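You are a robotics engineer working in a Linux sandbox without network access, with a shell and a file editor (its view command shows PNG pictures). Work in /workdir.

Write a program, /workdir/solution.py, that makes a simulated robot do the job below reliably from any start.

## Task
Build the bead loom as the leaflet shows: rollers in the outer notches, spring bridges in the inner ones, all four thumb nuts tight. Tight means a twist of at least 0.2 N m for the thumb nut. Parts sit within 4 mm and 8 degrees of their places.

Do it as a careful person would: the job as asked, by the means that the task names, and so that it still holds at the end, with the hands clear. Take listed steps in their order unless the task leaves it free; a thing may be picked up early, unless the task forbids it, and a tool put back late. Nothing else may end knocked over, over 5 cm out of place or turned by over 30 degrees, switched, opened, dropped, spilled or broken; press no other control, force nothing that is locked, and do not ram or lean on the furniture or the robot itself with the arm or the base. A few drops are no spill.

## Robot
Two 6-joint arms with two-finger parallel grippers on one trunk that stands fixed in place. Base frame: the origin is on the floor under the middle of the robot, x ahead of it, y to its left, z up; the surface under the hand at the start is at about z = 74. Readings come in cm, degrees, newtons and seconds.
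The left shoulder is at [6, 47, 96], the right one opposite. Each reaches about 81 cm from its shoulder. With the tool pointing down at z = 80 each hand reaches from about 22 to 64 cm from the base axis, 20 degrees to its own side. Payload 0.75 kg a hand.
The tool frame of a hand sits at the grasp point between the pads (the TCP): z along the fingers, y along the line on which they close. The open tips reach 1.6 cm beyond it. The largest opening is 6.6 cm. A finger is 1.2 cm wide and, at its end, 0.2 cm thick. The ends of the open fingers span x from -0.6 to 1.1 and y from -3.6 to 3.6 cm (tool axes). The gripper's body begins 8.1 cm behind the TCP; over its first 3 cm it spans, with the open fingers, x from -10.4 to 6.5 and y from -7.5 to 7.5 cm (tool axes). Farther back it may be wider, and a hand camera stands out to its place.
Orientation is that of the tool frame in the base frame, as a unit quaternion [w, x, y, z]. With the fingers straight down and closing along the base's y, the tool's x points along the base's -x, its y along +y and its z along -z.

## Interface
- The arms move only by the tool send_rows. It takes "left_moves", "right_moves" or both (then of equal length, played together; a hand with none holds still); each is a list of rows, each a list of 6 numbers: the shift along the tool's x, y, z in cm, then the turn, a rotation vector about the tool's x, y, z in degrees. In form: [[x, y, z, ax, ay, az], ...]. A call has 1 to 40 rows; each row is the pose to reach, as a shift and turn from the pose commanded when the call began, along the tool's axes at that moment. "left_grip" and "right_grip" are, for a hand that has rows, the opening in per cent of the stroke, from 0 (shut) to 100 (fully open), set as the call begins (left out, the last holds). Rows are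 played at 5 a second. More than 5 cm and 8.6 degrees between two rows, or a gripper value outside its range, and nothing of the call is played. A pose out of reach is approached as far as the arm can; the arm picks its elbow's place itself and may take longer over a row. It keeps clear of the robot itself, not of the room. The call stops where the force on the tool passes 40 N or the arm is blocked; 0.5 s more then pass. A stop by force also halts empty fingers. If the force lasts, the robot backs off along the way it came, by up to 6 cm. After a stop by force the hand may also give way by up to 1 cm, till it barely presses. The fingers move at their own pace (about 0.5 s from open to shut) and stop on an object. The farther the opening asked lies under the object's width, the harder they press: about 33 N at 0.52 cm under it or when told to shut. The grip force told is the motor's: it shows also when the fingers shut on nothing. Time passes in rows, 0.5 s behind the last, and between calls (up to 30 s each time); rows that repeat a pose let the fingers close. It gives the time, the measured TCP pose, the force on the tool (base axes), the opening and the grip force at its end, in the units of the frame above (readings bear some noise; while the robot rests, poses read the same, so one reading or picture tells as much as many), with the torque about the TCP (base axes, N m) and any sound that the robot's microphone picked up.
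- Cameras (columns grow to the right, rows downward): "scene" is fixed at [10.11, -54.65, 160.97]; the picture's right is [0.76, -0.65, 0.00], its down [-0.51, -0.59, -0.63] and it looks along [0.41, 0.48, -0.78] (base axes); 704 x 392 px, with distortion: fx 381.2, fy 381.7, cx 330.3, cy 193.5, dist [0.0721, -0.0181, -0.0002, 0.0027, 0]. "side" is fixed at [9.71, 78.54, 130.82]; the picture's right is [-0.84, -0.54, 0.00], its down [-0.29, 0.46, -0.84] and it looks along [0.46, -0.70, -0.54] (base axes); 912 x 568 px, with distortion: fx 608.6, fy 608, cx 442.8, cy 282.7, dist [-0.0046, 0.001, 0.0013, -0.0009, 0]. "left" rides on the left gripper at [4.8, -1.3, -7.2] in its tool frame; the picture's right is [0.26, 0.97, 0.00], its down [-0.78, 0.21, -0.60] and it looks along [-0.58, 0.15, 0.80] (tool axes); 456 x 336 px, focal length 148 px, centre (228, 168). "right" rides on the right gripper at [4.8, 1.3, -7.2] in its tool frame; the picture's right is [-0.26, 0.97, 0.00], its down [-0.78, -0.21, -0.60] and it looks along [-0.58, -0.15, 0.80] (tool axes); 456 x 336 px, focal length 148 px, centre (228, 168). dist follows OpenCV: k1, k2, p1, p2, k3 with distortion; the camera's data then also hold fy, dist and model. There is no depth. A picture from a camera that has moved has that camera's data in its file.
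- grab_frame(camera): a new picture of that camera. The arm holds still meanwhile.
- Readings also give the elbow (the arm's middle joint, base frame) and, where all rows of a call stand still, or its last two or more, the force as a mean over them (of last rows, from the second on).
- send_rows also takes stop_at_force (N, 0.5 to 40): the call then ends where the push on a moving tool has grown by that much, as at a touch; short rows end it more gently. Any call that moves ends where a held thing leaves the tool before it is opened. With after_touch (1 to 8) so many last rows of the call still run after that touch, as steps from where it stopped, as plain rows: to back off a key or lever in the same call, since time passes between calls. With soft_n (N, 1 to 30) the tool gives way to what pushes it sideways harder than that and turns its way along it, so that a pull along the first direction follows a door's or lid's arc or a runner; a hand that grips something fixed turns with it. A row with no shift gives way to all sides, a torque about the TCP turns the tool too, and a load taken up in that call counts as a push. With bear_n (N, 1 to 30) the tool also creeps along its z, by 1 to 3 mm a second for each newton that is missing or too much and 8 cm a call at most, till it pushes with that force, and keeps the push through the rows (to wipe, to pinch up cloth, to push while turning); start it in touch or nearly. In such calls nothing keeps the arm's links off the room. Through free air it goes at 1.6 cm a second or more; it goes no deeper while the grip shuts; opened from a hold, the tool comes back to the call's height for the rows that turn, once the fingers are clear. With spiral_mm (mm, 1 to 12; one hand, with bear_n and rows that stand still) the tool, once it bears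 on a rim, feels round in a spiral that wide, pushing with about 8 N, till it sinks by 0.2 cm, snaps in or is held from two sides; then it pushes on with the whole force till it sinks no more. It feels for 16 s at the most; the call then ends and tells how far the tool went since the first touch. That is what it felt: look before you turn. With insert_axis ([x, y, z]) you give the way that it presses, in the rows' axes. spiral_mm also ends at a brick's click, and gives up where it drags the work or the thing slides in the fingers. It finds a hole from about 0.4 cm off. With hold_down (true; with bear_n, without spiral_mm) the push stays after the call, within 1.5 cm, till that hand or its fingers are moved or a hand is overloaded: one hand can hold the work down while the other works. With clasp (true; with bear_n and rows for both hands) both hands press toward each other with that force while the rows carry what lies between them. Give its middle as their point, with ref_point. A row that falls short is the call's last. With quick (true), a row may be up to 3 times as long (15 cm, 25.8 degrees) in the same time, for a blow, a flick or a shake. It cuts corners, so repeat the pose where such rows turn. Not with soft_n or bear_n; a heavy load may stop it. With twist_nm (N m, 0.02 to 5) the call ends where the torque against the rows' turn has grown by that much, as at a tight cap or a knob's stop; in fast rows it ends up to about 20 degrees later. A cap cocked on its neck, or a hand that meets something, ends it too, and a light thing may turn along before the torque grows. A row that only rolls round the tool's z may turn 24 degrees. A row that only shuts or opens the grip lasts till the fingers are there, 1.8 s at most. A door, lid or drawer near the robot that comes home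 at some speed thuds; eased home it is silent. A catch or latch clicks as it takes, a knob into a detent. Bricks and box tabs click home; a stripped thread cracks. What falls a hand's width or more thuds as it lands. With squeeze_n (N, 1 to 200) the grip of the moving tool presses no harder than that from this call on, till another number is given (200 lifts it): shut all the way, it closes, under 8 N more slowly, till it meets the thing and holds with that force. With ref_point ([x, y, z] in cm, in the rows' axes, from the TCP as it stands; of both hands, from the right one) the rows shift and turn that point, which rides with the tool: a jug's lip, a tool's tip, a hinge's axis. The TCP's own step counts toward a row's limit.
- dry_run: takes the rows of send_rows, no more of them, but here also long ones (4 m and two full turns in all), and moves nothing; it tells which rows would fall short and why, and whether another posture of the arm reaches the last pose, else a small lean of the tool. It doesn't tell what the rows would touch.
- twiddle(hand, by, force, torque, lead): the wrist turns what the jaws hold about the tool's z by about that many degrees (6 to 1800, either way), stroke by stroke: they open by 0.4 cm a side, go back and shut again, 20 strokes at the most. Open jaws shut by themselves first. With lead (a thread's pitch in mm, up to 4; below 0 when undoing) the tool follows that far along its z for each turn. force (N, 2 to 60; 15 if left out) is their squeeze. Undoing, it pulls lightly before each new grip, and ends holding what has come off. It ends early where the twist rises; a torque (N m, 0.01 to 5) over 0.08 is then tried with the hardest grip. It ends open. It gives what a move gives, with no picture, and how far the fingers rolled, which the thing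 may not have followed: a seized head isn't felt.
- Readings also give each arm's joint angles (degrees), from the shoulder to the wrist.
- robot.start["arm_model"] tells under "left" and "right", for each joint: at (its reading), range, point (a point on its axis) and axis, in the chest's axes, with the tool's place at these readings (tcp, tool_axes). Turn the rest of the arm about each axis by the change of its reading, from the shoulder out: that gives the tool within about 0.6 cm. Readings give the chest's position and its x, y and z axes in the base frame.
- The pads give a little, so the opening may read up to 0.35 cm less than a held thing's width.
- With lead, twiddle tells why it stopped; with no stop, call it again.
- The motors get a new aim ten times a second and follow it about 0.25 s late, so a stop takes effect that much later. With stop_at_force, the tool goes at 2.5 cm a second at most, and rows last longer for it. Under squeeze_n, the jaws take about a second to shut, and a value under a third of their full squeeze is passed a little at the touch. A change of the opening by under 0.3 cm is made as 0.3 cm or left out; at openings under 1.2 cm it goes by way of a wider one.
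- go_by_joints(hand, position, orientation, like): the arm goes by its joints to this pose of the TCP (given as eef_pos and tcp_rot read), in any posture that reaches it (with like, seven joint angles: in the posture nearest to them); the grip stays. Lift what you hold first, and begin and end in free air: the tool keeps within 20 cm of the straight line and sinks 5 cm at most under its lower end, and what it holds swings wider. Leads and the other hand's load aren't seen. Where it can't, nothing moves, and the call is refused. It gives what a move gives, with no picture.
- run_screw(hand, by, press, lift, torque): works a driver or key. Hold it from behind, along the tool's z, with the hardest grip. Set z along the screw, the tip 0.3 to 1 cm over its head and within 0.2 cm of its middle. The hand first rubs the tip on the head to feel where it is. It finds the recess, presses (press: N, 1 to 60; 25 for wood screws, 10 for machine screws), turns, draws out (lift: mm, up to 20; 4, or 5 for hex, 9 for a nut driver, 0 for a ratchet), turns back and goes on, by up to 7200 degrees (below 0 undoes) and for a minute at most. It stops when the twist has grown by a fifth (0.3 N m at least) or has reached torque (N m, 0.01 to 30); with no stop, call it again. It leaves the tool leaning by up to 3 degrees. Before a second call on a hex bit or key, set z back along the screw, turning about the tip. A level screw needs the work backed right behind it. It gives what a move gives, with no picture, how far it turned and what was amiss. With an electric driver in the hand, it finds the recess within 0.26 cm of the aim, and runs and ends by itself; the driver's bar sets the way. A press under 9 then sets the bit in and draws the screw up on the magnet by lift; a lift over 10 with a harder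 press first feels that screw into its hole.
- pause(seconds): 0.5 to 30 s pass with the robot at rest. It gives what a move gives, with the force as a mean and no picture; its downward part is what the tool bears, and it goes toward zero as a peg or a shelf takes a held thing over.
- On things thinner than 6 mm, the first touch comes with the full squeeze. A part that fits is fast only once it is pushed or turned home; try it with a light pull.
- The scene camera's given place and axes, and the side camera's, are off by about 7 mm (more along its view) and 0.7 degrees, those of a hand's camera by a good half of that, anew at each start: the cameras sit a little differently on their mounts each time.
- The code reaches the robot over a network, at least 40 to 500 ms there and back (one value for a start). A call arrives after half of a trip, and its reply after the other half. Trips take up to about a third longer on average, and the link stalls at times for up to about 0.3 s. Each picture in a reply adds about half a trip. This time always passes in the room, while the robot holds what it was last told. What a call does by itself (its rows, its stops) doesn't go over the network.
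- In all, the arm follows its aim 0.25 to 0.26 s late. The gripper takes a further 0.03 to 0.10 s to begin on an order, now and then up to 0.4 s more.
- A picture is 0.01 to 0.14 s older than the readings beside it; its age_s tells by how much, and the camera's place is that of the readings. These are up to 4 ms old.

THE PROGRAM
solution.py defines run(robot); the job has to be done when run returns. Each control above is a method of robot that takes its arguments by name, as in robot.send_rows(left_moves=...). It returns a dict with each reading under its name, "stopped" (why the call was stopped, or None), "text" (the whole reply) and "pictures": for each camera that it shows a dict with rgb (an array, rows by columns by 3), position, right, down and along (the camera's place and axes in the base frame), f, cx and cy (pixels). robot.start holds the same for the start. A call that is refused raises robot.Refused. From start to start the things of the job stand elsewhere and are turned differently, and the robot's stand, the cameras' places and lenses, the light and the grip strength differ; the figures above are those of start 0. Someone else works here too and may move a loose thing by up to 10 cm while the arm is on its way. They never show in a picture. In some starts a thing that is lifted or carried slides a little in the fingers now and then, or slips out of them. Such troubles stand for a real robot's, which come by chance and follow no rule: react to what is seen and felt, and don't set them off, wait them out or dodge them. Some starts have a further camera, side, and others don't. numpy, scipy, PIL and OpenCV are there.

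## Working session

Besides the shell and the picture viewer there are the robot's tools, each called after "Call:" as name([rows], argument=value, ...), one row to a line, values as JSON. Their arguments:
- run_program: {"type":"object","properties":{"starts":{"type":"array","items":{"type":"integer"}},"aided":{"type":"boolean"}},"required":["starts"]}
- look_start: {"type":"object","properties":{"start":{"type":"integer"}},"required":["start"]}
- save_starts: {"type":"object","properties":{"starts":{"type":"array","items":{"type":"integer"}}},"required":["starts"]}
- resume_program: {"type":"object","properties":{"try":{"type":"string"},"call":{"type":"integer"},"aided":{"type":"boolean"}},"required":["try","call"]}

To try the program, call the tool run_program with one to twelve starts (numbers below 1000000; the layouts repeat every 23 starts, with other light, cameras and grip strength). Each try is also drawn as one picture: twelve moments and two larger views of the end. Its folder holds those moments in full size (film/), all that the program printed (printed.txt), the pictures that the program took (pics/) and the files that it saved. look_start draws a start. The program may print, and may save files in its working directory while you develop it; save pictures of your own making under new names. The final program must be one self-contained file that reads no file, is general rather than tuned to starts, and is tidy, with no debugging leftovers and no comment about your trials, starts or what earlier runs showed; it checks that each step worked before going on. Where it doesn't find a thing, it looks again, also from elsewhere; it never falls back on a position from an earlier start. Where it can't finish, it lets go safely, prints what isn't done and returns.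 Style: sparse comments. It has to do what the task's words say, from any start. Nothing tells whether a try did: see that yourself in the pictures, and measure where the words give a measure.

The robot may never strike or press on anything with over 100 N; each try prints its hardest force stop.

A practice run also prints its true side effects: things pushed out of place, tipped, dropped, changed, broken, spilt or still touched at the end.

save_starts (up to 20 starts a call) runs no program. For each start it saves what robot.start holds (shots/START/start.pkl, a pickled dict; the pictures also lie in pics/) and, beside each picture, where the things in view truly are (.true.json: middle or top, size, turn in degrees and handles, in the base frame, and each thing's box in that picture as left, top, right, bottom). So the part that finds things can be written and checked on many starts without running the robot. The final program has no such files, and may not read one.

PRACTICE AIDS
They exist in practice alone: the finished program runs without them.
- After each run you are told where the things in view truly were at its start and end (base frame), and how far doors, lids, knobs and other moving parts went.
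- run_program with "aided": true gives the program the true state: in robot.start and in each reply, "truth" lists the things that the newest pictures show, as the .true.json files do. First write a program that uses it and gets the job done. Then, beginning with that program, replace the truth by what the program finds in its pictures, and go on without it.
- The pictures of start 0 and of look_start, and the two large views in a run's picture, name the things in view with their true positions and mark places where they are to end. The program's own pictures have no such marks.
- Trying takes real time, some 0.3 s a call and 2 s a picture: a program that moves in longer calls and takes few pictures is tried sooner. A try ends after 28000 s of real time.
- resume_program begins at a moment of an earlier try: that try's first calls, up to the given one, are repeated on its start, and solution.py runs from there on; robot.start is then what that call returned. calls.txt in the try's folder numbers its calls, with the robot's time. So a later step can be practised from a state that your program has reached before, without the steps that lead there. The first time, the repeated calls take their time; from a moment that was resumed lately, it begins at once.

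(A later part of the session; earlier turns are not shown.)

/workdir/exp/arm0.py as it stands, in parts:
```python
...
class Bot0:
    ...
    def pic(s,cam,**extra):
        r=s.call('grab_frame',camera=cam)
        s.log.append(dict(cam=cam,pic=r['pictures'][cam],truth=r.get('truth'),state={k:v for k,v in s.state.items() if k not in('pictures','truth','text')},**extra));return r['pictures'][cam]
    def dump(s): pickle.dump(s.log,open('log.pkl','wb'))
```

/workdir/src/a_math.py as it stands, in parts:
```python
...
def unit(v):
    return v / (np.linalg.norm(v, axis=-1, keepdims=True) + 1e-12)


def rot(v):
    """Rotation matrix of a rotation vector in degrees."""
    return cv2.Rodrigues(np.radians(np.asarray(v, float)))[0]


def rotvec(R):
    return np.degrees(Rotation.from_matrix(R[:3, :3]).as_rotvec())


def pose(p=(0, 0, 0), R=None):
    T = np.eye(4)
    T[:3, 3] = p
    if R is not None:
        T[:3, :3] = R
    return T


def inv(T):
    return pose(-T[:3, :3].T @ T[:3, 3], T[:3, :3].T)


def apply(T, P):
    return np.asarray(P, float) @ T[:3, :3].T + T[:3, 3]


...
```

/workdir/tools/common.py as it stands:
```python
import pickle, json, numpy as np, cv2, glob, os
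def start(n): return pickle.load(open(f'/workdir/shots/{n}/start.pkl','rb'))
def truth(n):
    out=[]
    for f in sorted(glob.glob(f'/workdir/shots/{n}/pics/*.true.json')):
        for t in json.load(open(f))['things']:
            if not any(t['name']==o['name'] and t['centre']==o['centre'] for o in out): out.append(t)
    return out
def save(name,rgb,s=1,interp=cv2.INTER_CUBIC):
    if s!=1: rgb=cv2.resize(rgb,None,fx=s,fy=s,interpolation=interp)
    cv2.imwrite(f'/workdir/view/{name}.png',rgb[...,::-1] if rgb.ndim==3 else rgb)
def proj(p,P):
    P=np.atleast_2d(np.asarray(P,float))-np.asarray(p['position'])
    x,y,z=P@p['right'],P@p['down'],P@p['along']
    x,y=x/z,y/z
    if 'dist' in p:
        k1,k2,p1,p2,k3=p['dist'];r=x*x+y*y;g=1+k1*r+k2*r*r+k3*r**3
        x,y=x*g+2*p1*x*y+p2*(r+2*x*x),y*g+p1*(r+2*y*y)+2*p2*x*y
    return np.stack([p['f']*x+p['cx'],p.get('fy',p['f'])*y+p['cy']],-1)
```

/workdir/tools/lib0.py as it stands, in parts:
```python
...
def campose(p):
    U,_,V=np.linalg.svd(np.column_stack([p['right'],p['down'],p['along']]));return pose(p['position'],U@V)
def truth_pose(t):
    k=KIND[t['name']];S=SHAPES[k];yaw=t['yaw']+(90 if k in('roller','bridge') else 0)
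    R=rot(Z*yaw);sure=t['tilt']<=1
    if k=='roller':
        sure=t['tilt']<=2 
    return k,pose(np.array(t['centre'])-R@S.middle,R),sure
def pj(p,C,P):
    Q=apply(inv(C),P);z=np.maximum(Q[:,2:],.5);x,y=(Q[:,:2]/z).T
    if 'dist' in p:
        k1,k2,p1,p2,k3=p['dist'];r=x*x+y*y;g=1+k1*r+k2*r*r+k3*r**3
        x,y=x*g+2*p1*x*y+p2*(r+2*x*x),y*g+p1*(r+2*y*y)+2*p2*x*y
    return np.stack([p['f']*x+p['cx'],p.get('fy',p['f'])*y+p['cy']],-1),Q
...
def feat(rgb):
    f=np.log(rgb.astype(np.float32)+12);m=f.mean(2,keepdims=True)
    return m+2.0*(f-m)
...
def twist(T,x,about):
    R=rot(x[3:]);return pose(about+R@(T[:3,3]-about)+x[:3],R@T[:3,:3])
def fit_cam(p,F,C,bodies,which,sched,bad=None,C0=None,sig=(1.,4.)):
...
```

```bash
cd /workdir/tools; cat > kin.py <<'E'
from lib0 import *
from scipy.optimize import least_squares
J=[0,1,3,4,5,6]
def fk(m,q):
    T=np.eye(4);ax=[];pt=[]
    for j,a in zip(J,q):
        w,p=unit(np.array(m['axis'][j])),np.array(m['point'][j])+[0,0,96];ax.append(T[:3,:3]@w);pt.append(apply(T,p))
        R=rot(w*(a-m['at'][j]));T=T@pose(p-R@p,R)
    U,_,V=np.linalg.svd(np.array(m['tool_axes']).T)
    return T@pose(np.array(m['tcp'])+[0,0,96],U@V),np.array(ax),np.array(pt)
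def grav(m,q):
    T,ax,pt=fk(m,q);com=[(1,(pt[1]+pt[2])/2,.8),(2,(pt[2]+pt[3])/2,.32),(3,(pt[3]+pt[4])/2,.41),(4,(pt[4]+pt[5])/2,.12),(5,apply(T,[-1,0,-10]),.8)]
    return np.array([sum(ax[j]@np.cross(c-pt[j],-Z*9.8*w)/100 for l,c,w in com if l>=j) for j in range(6)])
if __name__=='__main__':
  for d in sys.argv[1:]:
    log=[e for e in pickle.load(open(d+'/log.pkl','rb')) if e['cam']!='scene'];R=pickle.load(open(d+'/cams.pkl','rb'))
    for h in('left','right'):
        D=[(e,C,s) for e,(C,s,q) in zip(log,R) if e['cam']==h and s>200 and q>.28];m=D[0][0]['state']['arm_model'][h]
        qs=[np.array(e['state'][h+'_joint angles'])[J] for e,_,_ in D];gs=[grav(m,q) for q in qs]
        def res(x,mode):
            out=[]
            for (e,C,s),q,g in zip(D,qs,gs):
                st=e['state'];qq=st[h+'_tcp_rot'];T0=pose(st[h+'_eef_pos'],Rotation.from_quat([*qq[1:],qq[0]]).as_matrix());M=inv(T0)@campose(e['pic'])
                dq=x[:6]+(x[12:18]*g if mode else 0)+(x[18:24]*np.tanh(g/.03) if mode>1 else 0)
                P=fk(m,q+dq)[0]@inv(fk(m,q)[0])@T0@twist(M,x[6:12],M[:3,3])
                pt=np.array([4.8,0,12]);pt=apply(inv(M),pt)
                out+=[*((apply(P,pt)-apply(C,pt))/.15),*(rotvec(P[:3,:3]@C[:3,:3].T)/.4)]
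            return np.r_[out,x/np.r_[[2]*6,[.35]*3,[.4]*3,[.5]*6,[1]*6]]
        for mode in(0,1,2):
            s=least_squares(res,np.zeros(24),args=(mode,),loss='soft_l1');r=s.fun[:-24].reshape(-1,6)*([.15]*3+[.4]*3)
            print(d[-2:],h[0],len(D),mode,'mad',np.median(abs(r),0)*1.48,'dq',s.x[:6],'mnt',s.x[6:12],s.x[12:18] if mode else '',s.x[18:] if mode>1 else '')
E
python3 kin.py ../runs/005_start*
```

```text
t2 l 21 0 mad [0.09 0.09 0.14 0.25 0.38 0.15] dq [ 0.36 -0.52  1.11  0.19 -2.09  1.36] mnt [-0.26  0.08  0.13 -0.09 -0.32 -0.05]  
t2 l 21 1 mad [0.1  0.1  0.11 0.28 0.43 0.16] dq [ 0.35 -0.8   0.87  0.2  -2.09  1.35] mnt [-0.27  0.07  0.16 -0.1  -0.32 -0.04] [ 0.    0.03  0.08  0.06 -0.06 -0.02] 
t2 l 21 2 mad [0.1  0.1  0.11 0.29 0.37 0.12] dq [ 0.36 -0.62  0.64  0.2  -2.1   1.36] mnt [-0.27  0.07  0.14 -0.1  -0.31 -0.04] [-0.    0.02  0.11  0.14 -0.01  0.  ] [-0.   -0.15  0.15 -0.04 -0.04 -0.1 ]
t2 r 14 0 mad [0.13 0.18 0.2  0.36 0.61 0.23] dq [-1.08  0.89 -1.09  1.75  2.37 -1.38] mnt [ 0.16  0.24  0.42 -0.19 -0.21 -0.06]  
t2 r 14 1 mad [0.14 0.18 0.14 0.35 0.59 0.22] dq [-1.09  1.79 -1.3   1.78  2.35 -1.41] mnt [ 0.18  0.24  0.33 -0.19 -0.2  -0.06] [-0.   -0.09  0.02 -0.22 -0.08  0.01] 
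t2 r 14 2 mad [0.16 0.15 0.15 0.34 0.54 0.22] dq [-1.09  1.45 -0.75  1.84  2.38 -1.4 ] mnt [ 0.2   0.25  0.35 -0.2  -0.15 -0.06] [ 0.   -0.08 -0.09  0.04 -0.46  0.  ] [-0.    0.31 -0.18 -0.14  0.15  0.11]
t4 l 22 0 mad [0.1  0.23 0.19 0.57 0.69 0.23] dq [ 0.97  1.75 -2.4  -5.32  3.96  4.8 ] mnt [-0.46  0.06 -0.38 -0.58 -0.44 -0.08]  
t4 l 22 1 mad [0.08 0.21 0.22 0.6  0.64 0.21] dq [ 0.96  3.29 -3.02 -5.32  3.77  4.8 ] mnt [-0.45  0.06 -0.54 -0.58 -0.39 -0.07] [-0.   -0.17  0.17 -0.85 -0.44  0.02] 
t4 l 22 2 mad [0.06 0.21 0.22 0.6  0.63 0.21] dq [ 0.95  2.87 -2.63 -5.32  3.75  4.8 ] mnt [-0.45  0.06 -0.55 -0.56 -0.37 -0.07] [-0.   -0.17  0.18 -0.6  -0.36  0.  ] [ 0.    0.45 -0.43 -0.06 -0.02  0.12]
t4 r 17 0 mad [0.1  0.17 0.29 0.41 0.23 0.13] dq [-0.16 -0.45  0.39  0.97 -0.57 -0.65] mnt [ 0.3   0.15 -0.26 -0.19 -0.12 -0.03]  
t4 r 17 1 mad [0.11 0.16 0.22 0.45 0.2  0.14] dq [-0.17 -0.77 -0.24  0.98 -0.66 -0.67] mnt [ 0.28  0.16 -0.27 -0.18 -0.09 -0.04] [-0.    0.03  0.21  0.09  0.01 -0.  ] 
t4 r 17 2 mad [0.11 0.13 0.23 0.43 0.18 0.14] dq [-0.17 -0.61 -0.24  0.96 -0.64 -0.66] mnt [ 0.29  0.16 -0.27 -0.19 -0.08 -0.04] [-0.    0.03  0.22 -0.04  0.1  -0.  ] [ 0.   -0.15 -0.06  0.05 -0.04 -0.04]
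t6 l 24 0 mad [0.06 0.09 0.06 0.3  0.35 0.11] dq [-0.2   1.09 -1.76 -0.09  2.6  -1.84] mnt [-0.62 -0.01 -0.33  0.04 -0.07  0.07]  
t6 l 24 1 mad [0.03 0.1  0.07 0.2  0.41 0.12] dq [-0.19  1.32 -0.83 -0.09  2.66 -1.83] mnt [-0.6  -0.01 -0.41  0.04 -0.09  0.07] [ 0.   -0.01 -0.28 -0.02 -0.15 -0.01] 
t6 l 24 2 mad [0.04 0.1  0.07 0.19 0.4  0.12] dq [-0.19  1.07 -0.64 -0.09  2.64 -1.84] mnt [-0.6  -0.   -0.41  0.03 -0.09  0.07] [ 0.   -0.01 -0.29  0.04 -0.24 -0.  ] [ 0.    0.24 -0.15 -0.02  0.05 -0.06]
t6 r 21 0 mad [0.11 0.14 0.15 0.37 0.36 0.2 ] dq [-1.29  0.24 -0.45  3.15  1.08  0.69] mnt [-0.28 -0.11  0.5  -0.28 -0.44  0.03]  
t6 r 21 1 mad [0.11 0.14 0.11 0.35 0.33 0.22] dq [-1.29  0.67 -1.1   3.15  1.03  0.69] mnt [-0.28 -0.1   0.43 -0.28 -0.45  0.03] [-0.   -0.05  0.18 -0.06 -0.3   0.  ] 
t6 r 21 2 mad [0.09 0.13 0.12 0.33 0.36 0.26] dq [-1.28  0.61 -0.89  3.15  1.    0.7 ] mnt [-0.28 -0.1   0.38 -0.28 -0.45  0.03] [ 0.   -0.05  0.18  0.   -0.16  0.  ] [ 0.    0.15 -0.21 -0.03 -0.08  0.01]
```

```bash
cd /workdir/tools; cat > ortho.py <<'E'
from lib0 import *
def ortho(p,C,z=74.8,s=4,x=(10,100),y=(-70,75)):
    gx,gy=np.meshgrid(np.arange(x[1],x[0],-1/s),np.arange(y[1],y[0],-1/s),indexing='ij')
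    u,Q=pj(p,C,np.stack([gx.ravel(),gy.ravel(),np.full(gx.size,z)],1));u=u.reshape(*gx.shape,2).astype('f')
    return cv2.remap(p['rgb'],u[...,0],u[...,1],cv2.INTER_CUBIC)
def fixed(n,cam):
    p=start(n)['pictures'][cam];B=[truth_pose(t) for t in truth(n)];wh=[i for i,b in enumerate(B) if b[2]];B=[b[:2] for b in B]
    F=feat(p['rgb']);C0=campose(p);best=None;rng=np.random.default_rng(0)
    for k in range(14):
        C,s,q=fit_cam(p,F,twist(C0,np.r_[0,0,0,rng.normal(0,.7,3)],C0[:3,3]),B,wh,[7,5,4,3,2,2],C0=C0,sig=(.8,.8))
        if best is None or s>best[1]: best=C,s,q
    return p,best[0]
if __name__=='__main__':
  ims=[]
  for n,cam in[(9,'scene'),(10,'scene'),(11,'scene'),(21,'scene'),(3,'scene'),(17,'scene')]:
    p,C=fixed(n,cam);im=ortho(p,C,s=4.8)
    for x in range(20,100,10): cv2.line(im,(0,int((100-x)*4.8)),(8,int((100-x)*4.8)),(255,255,0));cv2.putText(im,str(x),(10,int((100-x)*4.8)+4),0,.4,(255,255,0))
    for y in range(-60,75,10): cv2.line(im,(int((75-y)*4.8),0),(int((75-y)*4.8),8),(255,255,0));cv2.putText(im,str(y),(int((75-y)*4.8)-8,20),0,.4,(255,255,0))
    ims.append(im)
  save('a',np.vstack([np.hstack(ims[i:i+2]) for i in(0,2,4)]))
E
python3 ortho.py; python3 -c "
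from lib0 import *
g=lambda f:(255*(cv2.imread('/workdir/runs/004_start0/pics/'+f)[90:,100:400,::-1]/255.)**.45).astype(np.uint8)
im=np.hstack([g('011_right.png'),g('013_right.png')]);im=cv2.resize(im,None,fx=2.3,fy=2.3,interpolation=cv2.INTER_CUBIC)
c=[]
for n in range(32):
    d=start(n);p=d['pictures']['side']
    for h in('left','right'):
        P=np.array(d[h+'_eef_pos'])+[0,0,4];u,Q=pj(p,campose(p),P[None]);s=p['f']/Q[0,2];u=u[0];r=int(9*s)
        if r<u[0]<912-r and r<u[1]<568-r: c.append((s,n,cv2.resize(p['rgb'][int(u[1])-r:int(u[1])+r,int(u[0])-r:int(u[0])+r],(460,460),interpolation=cv2.INTER_CUBIC)))
c.sort(key=lambda a:-a[0]);print([a[:2] for a in c[:6]])
save('b',np.vstack([im,(255*(np.hstack([a[2] for a in c[:3]])/255.)**.5).astype(np.uint8)]))
"
```

```text
[(np.float64(11.764471215130433), 2), (np.float64(11.401080294492472), 5), (np.float64(11.09825504661823), 9), (np.float64(10.618701605417625), 18), (np.float64(10.336098234450649), 21), (np.float64(9.981576946924129), 23)]
```

View /workdir/view/a.png

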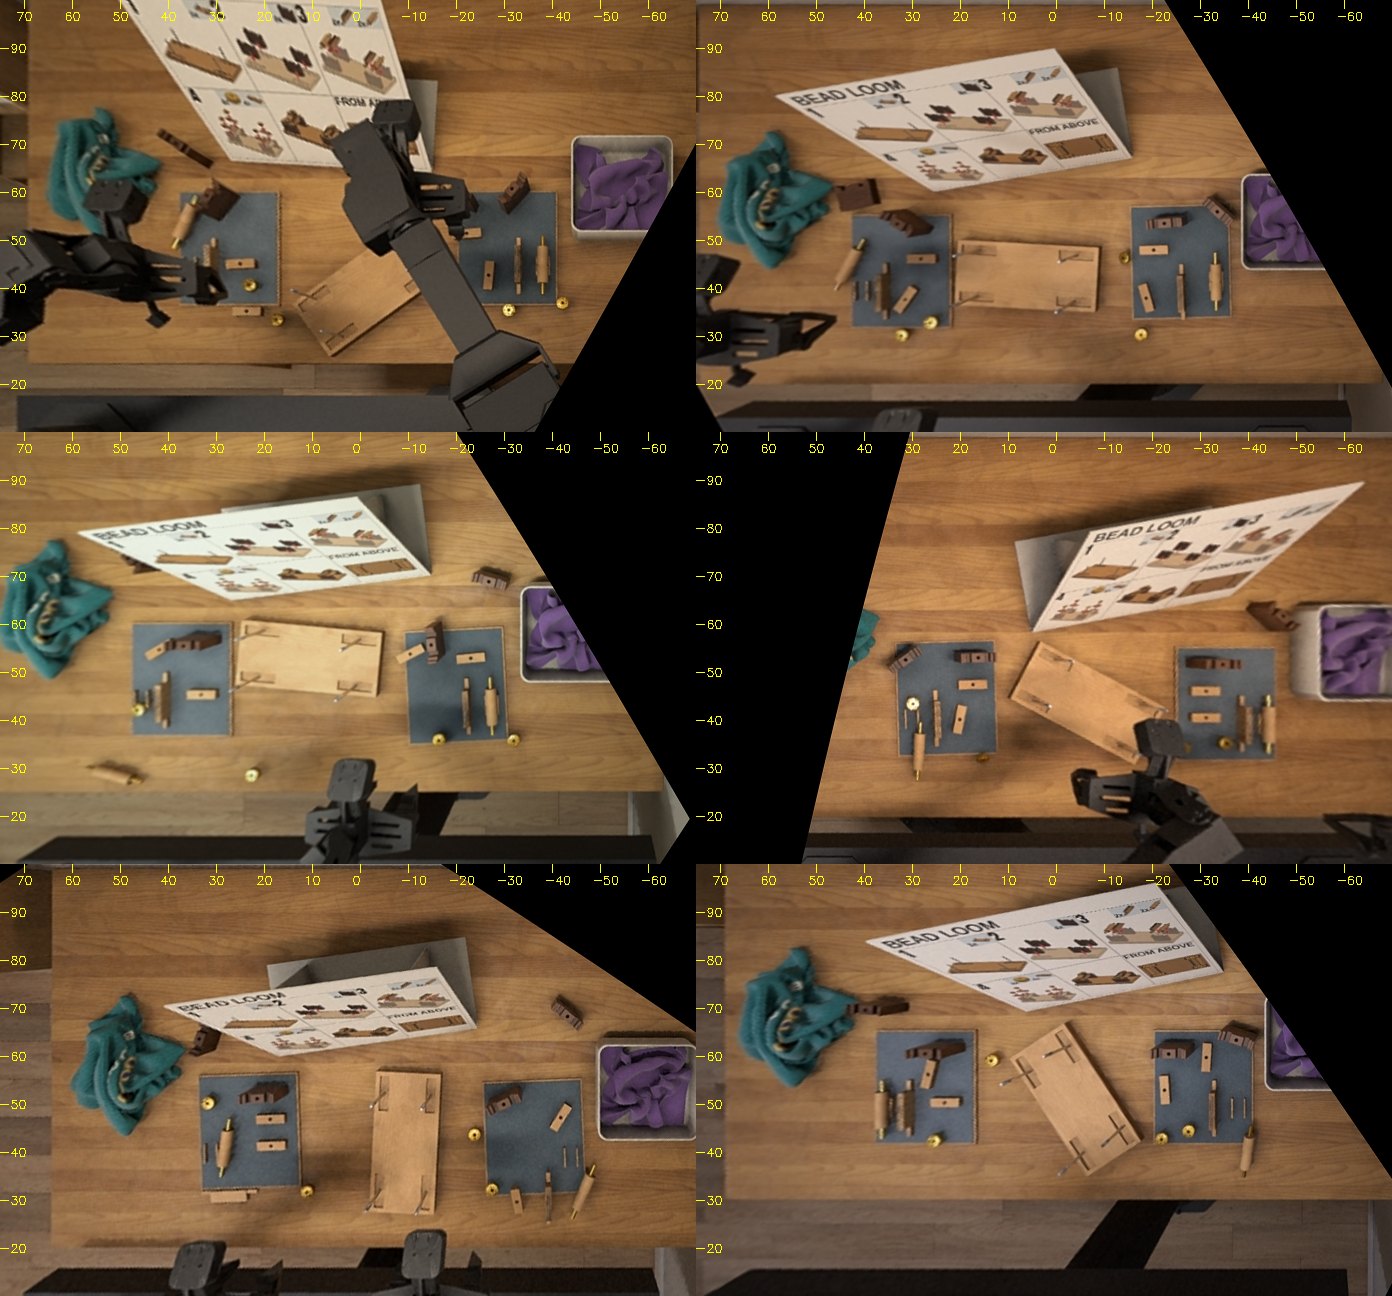

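View /workdir/view/b.png

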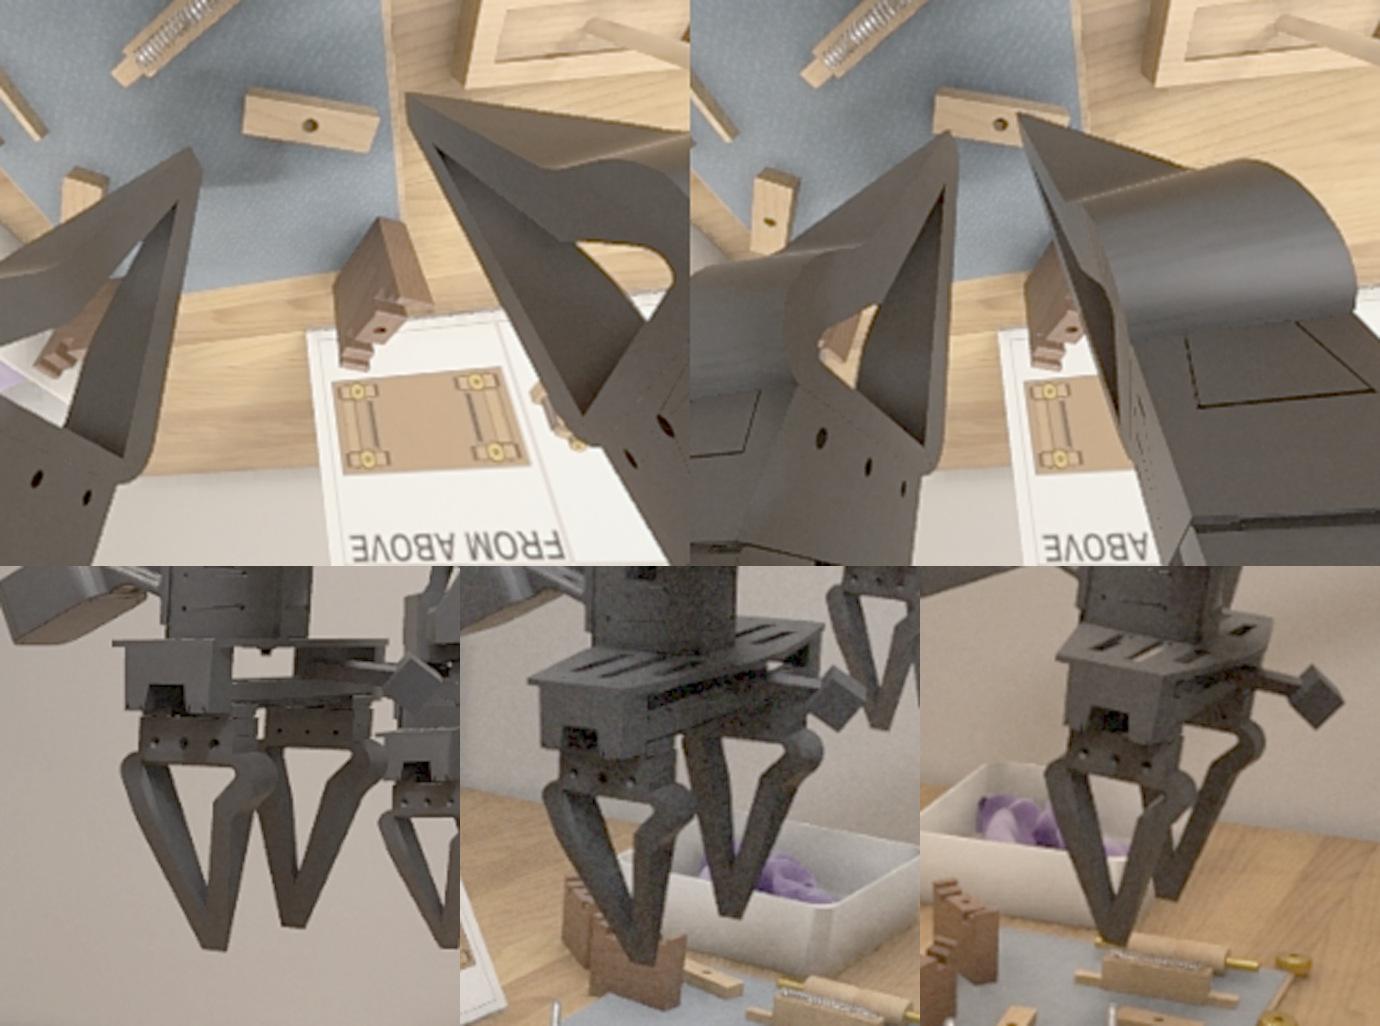

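```bash
cd /workdir/tools; cat > fing.py <<'E'
from lib0 import *
from scipy.optimize import minimize
def tcp(st,h):
    qq=st[h+'_tcp_rot'];return pose(st[h+'_eef_pos'],Rotation.from_quat([*qq[1:],qq[0]]).as_matrix())
def mount(h):
    s=1 if h=='right' else -1;z=unit(np.array([-.577,-s*.1546,.802]));x=unit(np.array([-s*.2588,.966,0]))
    return pose([4.8,1.3*s,-7.2],np.column_stack([x,np.cross(z,x),z]))
def back(p,M,y,img,s=40):
    gz,gx=np.meshgrid(np.arange(-7,3,1/s),np.arange(-4,4,1/s),indexing='ij')
    u=pj(p,M,np.stack([gx.ravel(),np.full(gx.size,y),gz.ravel()],1))[0].reshape(*gx.shape,2).astype('f')
    return cv2.remap(img,u[...,0],u[...,1],cv2.INTER_LINEAR,borderMode=cv2.BORDER_REPLICATE)
if __name__=='__main__':
  for h in('left','right'):
    Ms=np.array([inv(tcp(start(n),h))@campose(start(n)['pictures'][h]) for n in range(32)]);print(h,Ms.mean(0)[:3].round(4).tolist(),Ms.std(0).max())
  out=[]
  for h in('left','right'):
   for sg in(-1,1):
    acc=np.median([back(start(n)['pictures'][h],mount(h),sg*3.3,start(n)['pictures'][h]['rgb']) for n in range(32)],0)
    im=(255*(acc/255)**.5).astype(np.uint8)
    for z in range(-7,3): cv2.line(im,(0,(z+7)*40),(320,(z+7)*40),(0,255,0) if z==0 else (0,120,255),1)
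    for x in range(-4,4): cv2.line(im,((x+4)*40,0),((x+4)*40,400),(0,255,0) if x==0 else (0,120,255),1)
    out.append(im)
  p=pickle.load(open('../runs/004_start0/log.pkl','rb'))[2]['pictures']['right'];o2=[]
  for p,h in[(p,'right'),(pickle.load(open('../runs/004_start0/log.pkl','rb'))[6]['pictures']['left'],'left')]:
   for sg in(-1,1):
    im=(255*(back(p,mount(h),sg*3.3,p['rgb'])/255)**.45).astype(np.uint8)
    for z in range(-7,3): cv2.line(im,(0,(z+7)*40),(320,(z+7)*40),(0,255,0) if z==0 else (0,120,255),1)
    for x in range(-4,4): cv2.line(im,((x+4)*40,0),((x+4)*40,400),(0,255,0) if x==0 else (0,120,255),1)
    o2.append(im)
  save('a',np.vstack([np.hstack(out),np.hstack(o2)]))
E
python3 fing.py
```

```text
left [[0.2565, -0.7759, -0.5764, 4.8044], [0.9665, 0.2058, 0.1532, -1.4277], [-0.0002, -0.5964, 0.8027, -7.205]] 0.023971452656491903
right [[-0.2563, -0.7757, -0.5767, 4.7483], [0.9666, -0.2056, -0.153, 1.3702], [0.0001, -0.5966, 0.8025, -7.3087]] 0.04538421218603233
```

View /workdir/view/a.png

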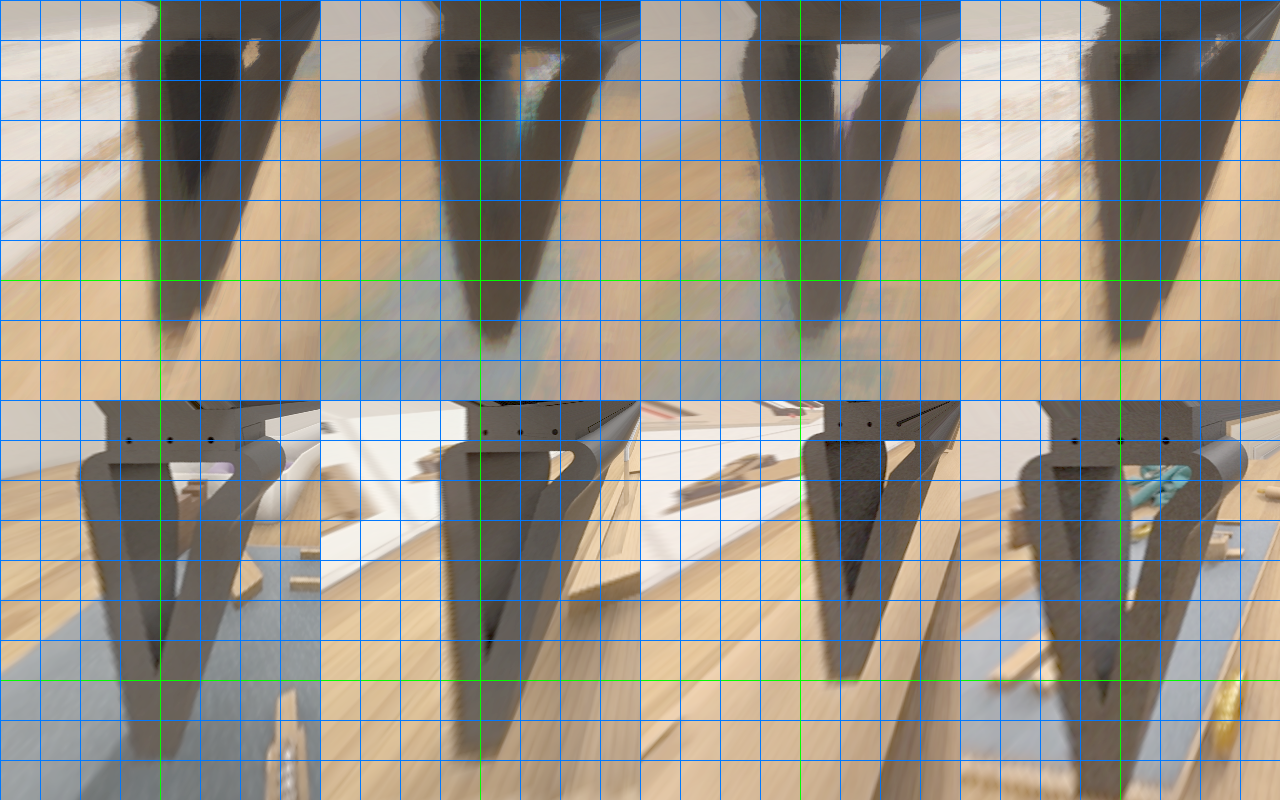

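```bash
cd /workdir/tools; cat > fing2.py <<'E'
from fing import *
from scipy.optimize import least_squares
from scipy.spatial import ConvexHull
# x0,x1,k0,k1,gapin,sin,t0,sout, opening gain, ztip
TH=np.array([-.15,.75,.2,.25,0,.0,.2,.25,1.,1.6])
ED=[(0,1),(1,2),(2,3),(3,0),(0,4),(1,5),(2,6),(3,7)]
def verts(th,o,sg):
    x0,x1,k0,k1,g,si,t0,so,gain,zt=th;V=[]
    for L in(0,4.2):
        a,b,c,d=x0-k0*L,x1+k1*L,o/2*gain+g+si*L,o/2*gain+g+t0+so*L
        V+=[[a,c*sg,zt-L],[b,c*sg,zt-L],[b,d*sg,zt-L],[a,d*sg,zt-L]]
    return np.array(V)
def cam(h,x): 
    M=mount(h);return twist(M,x,M[:3,3])
def sil(p,M,th,o):
    out=[]
    for sg in(-1,1):
        u=pj(p,M,verts(th,o,sg))[0];hv=list(ConvexHull(u).vertices)
        for a,b in zip(hv,hv[1:]+hv[:1]):
            if (a,b) in ED or (b,a) in ED:
                ln=np.linalg.norm(u[b]-u[a]);t=(u[b]-u[a])/ln;n=np.array([t[1],-t[0]])
                if ln<5: continue
                s=np.arange(2,ln-1.9,2.)/ln
                if o<1 and min(a,b) in(0,1) and max(a,b)>3: continue
                out.append((sg,a,b,u[a]+np.outer(s,u[b]-u[a]),n))
    return out
def meas(p,G,M,th,o,r):
    out=[]
    for sg,a,b,U,n in sil(p,M,th,o):
        s=np.arange(-r-1,r+1.01,.5);q=(U[:,None]+s[None,:,None]*n).astype('f');v=cv2.remap(G,q[...,0],q[...,1],cv2.INTER_LINEAR,borderMode=cv2.BORDER_REPLICATE)
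        g=(v[:,2:]-v[:,:-2]);sc=g/(v[:,:-2]+30)*np.exp(-.5*(s[1:-1]/r)**2);j=np.clip(sc.argmax(1),2,len(s)-5);i=np.arange(len(j))
        j=j+np.stack([g[i,j+k] for k in(-1,0,1)]).argmax(0)-1
        A,B,C=g[i,j-1],g[i,j],g[i,j+1];d=s[1:-1][j]+.5*np.clip(.5*(A-C)/np.minimum(A-2*B+C,-1e-6),-.5,.5);ok=(B>12)&(U[:,0]>2)&(U[:,0]<453)
        out.append((sg,a,b,(U+d[:,None]*n)[ok]))
    return out
def resid(p,M,th,o,ms):
    u={sg:pj(p,M,verts(th,o,sg))[0] for sg in(-1,1)};r=[np.zeros(0)]
    for sg,a,b,Q in ms:
        t=unit(u[sg][b]-u[sg][a]);r.append((Q-u[sg][a])@[t[1],-t[0]])
    return np.concatenate(r)
cams=[]
for n in range(32):
    for h in('left','right'):
        pics=[(start(n)['pictures'][h],start(n)[h+'_opening'])]
        f=f'../runs/005_start{n}/log.pkl'
        if os.path.exists(f): pics+=[(e['pic'],e['state'][h+'_opening']) for e in pickle.load(open(f,'rb')) if e['cam']==h]
        cams.append(dict(n=n,h=h,pics=[(p,p['rgb'].astype('f').mean(2),o) for p,o in pics],x=np.zeros(6)))
for c in cams:
    p,G,o=c['pics'][0];D=cv2.GaussianBlur(np.clip((G-35)/40,0,1),(0,0),1.5);best=[]
    S=sil(p,cam(c['h'],np.zeros(6)),TH,o)
    for d in itertools.product(np.arange(-1,1.01,.2),np.arange(-1,1.01,.2),np.arange(-1,1.01,.25)):
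        M=cam(c['h'],np.r_[d,0,0,0]);u={sg:pj(p,M,verts(TH,o,sg))[0] for sg in(-1,1)};sc=0
        for sg,a,b,U,n in S:
            q=u[sg][a]+np.linspace(.1,.9,len(U))[:,None]*(u[sg][b]-u[sg][a])
            for k in(-1,1):
                w=np.clip(q+3*k*n,0,[455,335]).astype(int);sc+=k*D[w[:,1],w[:,0]].sum()
        best.append((sc,d))
    c['x'][:3]=max(best)[1]
th=TH.copy();sig=np.array([.35]*3+[.4]*3)
for r in(6,5,4,3,2,2,2):
    Hs=np.diag(1/np.array([1,1,1,1,1,1,1,1,.1,.01])**2);gs=Hs@(TH-th);st=[]
    for c in cams:
        ms=[meas(p,G,cam(c['h'],c['x']),th,o,r) for p,G,o in c['pics']]
        f=lambda x,t:np.concatenate([resid(p,cam(c['h'],x),t,o,m) for (p,G,o),m in zip(c['pics'],ms)])
        r0=f(c['x'],th);A=np.stack([(f(c['x']+e*1e-3,th)-r0)/1e-3 for e in np.eye(6)],1);B=np.stack([(f(c['x'],th+e*1e-3)-r0)/1e-3 for e in np.eye(10)],1)
        W=1/(1+(r0/(.3*r))**2)/4
        Haa=A.T@(A*W[:,None])+np.diag(1/sig**2);Hab=A.T@(B*W[:,None]);ga=-A.T@(W*r0)-c['x']/sig**2
        Hs=Hs+B.T@(B*W[:,None])-Hab.T@np.linalg.solve(Haa,Hab);gs=gs-B.T@(W*r0)-Hab.T@np.linalg.solve(Haa,ga);st.append((Haa,Hab,ga));c['rms']=np.median(abs(r0))
    dt=np.linalg.solve(Hs,gs);th=th+dt
    for c,(Haa,Hab,ga) in zip(cams,st): c['x']=c['x']+np.linalg.solve(Haa,ga-Hab@dt)
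    print(r,th.round(3).tolist(),np.median([c['rms'] for c in cams]),max(c['rms'] for c in cams))
print(np.sqrt(np.diag(np.linalg.inv(Hs))).round(3).tolist());Xs=np.array([c['x'] for c in cams]);print(Xs.mean(0),Xs.std(0),abs(Xs).max(0))
for c in cams:
    if len(c['pics'])>1: print(c['n'],c['h'],c['x'],c['rms'],sorted(set(round(o,1) for _,_,o in c['pics'])))
pickle.dump((th,{(c['n'],c['h']):c['x'] for c in cams}),open('mounts.pkl','wb'))
out=[]
for h in('left','right'):
   for sg in(-1,1):
    acc=[]
    for c in cams:
        if c['h']!=h: continue
        p=c['pics'][0][0];gz,gx=np.meshgrid(np.arange(-8,3,1/40),np.arange(-4,4,1/40),indexing='ij')
        u=pj(p,cam(h,c['x']),np.stack([gx.ravel(),sg*(3.3*th[8]+th[4]+th[5]*(1.6-gz.ravel())),gz.ravel()],1))[0].reshape(*gx.shape,2).astype('f')
        acc.append(cv2.remap(p['rgb'],u[...,0],u[...,1],cv2.INTER_LINEAR,borderMode=cv2.BORDER_REPLICATE))
    im=(255*(np.mean(acc,0)/255)**.4).astype(np.uint8)
    for z in range(-8,3): cv2.line(im,(0,(z+8)*40),(320,(z+8)*40),(0,255,0) if z==0 else (0,120,255),1)
    for x in range(-4,4): cv2.line(im,((x+4)*40,0),((x+4)*40,440),(0,255,0) if x==0 else (0,120,255),1)
    out.append(im)
save('a',np.hstack(out))
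E
time python3 fing2.py
```

```text
6 [-0.14, 0.828, 0.302, 0.222, -0.002, 0.064, 0.151, 0.361, 1.0, 1.598] 0.8890692777931657 2.0485954880714163
5 [-0.144, 0.838, 0.341, 0.209, 0.005, 0.089, 0.126, 0.408, 0.996, 1.598] 0.21476353704928886 0.4121707752346976
4 [-0.144, 0.839, 0.349, 0.206, 0.01, 0.094, 0.128, 0.416, 0.994, 1.598] 0.12008692882953609 0.1822351217269898
3 [-0.145, 0.835, 0.351, 0.206, 0.01, 0.095, 0.138, 0.419, 0.994, 1.598] 0.11643015593292122 0.18028140068054604
2 [-0.146, 0.83, 0.353, 0.205, 0.008, 0.096, 0.153, 0.42, 0.995, 1.598] 0.1123356055468529 0.17938664555549522
2 [-0.146, 0.829, 0.353, 0.205, 0.008, 0.096, 0.157, 0.422, 0.995, 1.598] 0.11360572651029571 0.19087973982095557
2 [-0.146, 0.828, 0.353, 0.204, 0.008, 0.096, 0.157, 0.423, 0.995, 1.598] 0.11265989020468048 0.19199010729788696
[0.052, 0.05, 0.005, 0.003, 0.005, 0.002, 0.027, 0.009, 0.005, 0.01]
[-0.    0.    0.04 -0.02  0.01 -0.02] [0.34 0.24 0.43 0.13 0.11 0.19] [0.81 0.59 0.84 0.33 0.48 0.46]
2 left [-0.38 -0.14  0.3  -0.17 -0.    0.06] 0.11521636694670925 [0.0, 1.3, 3.0, 4.6, 6.6]
2 right [ 0.22  0.36  0.75 -0.33 -0.04 -0.12] 0.14606232941148511 [0.0, 1.3, 3.0, 4.6, 6.6]
4 left [-0.35 -0.05 -0.41 -0.04 -0.48  0.14] 0.12066517397761181 [0.0, 1.3, 1.4, 3.0, 4.6, 4.7, 6.5, 6.6]
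4 right [ 0.27  0.22 -0.79 -0.31  0.1  -0.46] 0.12137392908335586 [0.0, 1.3, 1.4, 3.0, 4.6, 6.6]
6 left [-0.57 -0.19 -0.14  0.07  0.04 -0.16] 0.16814946383237467 [0.0, 1.3, 3.0, 4.6, 6.6]
6 right [-0.41 -0.04  0.37 -0.21 -0.25 -0.09] 0.13020659983156752 [0.0, 1.3, 3.0, 4.6, 6.6]
real	0m24.882s
user	0m24.697s
sys	0m0.669s
```

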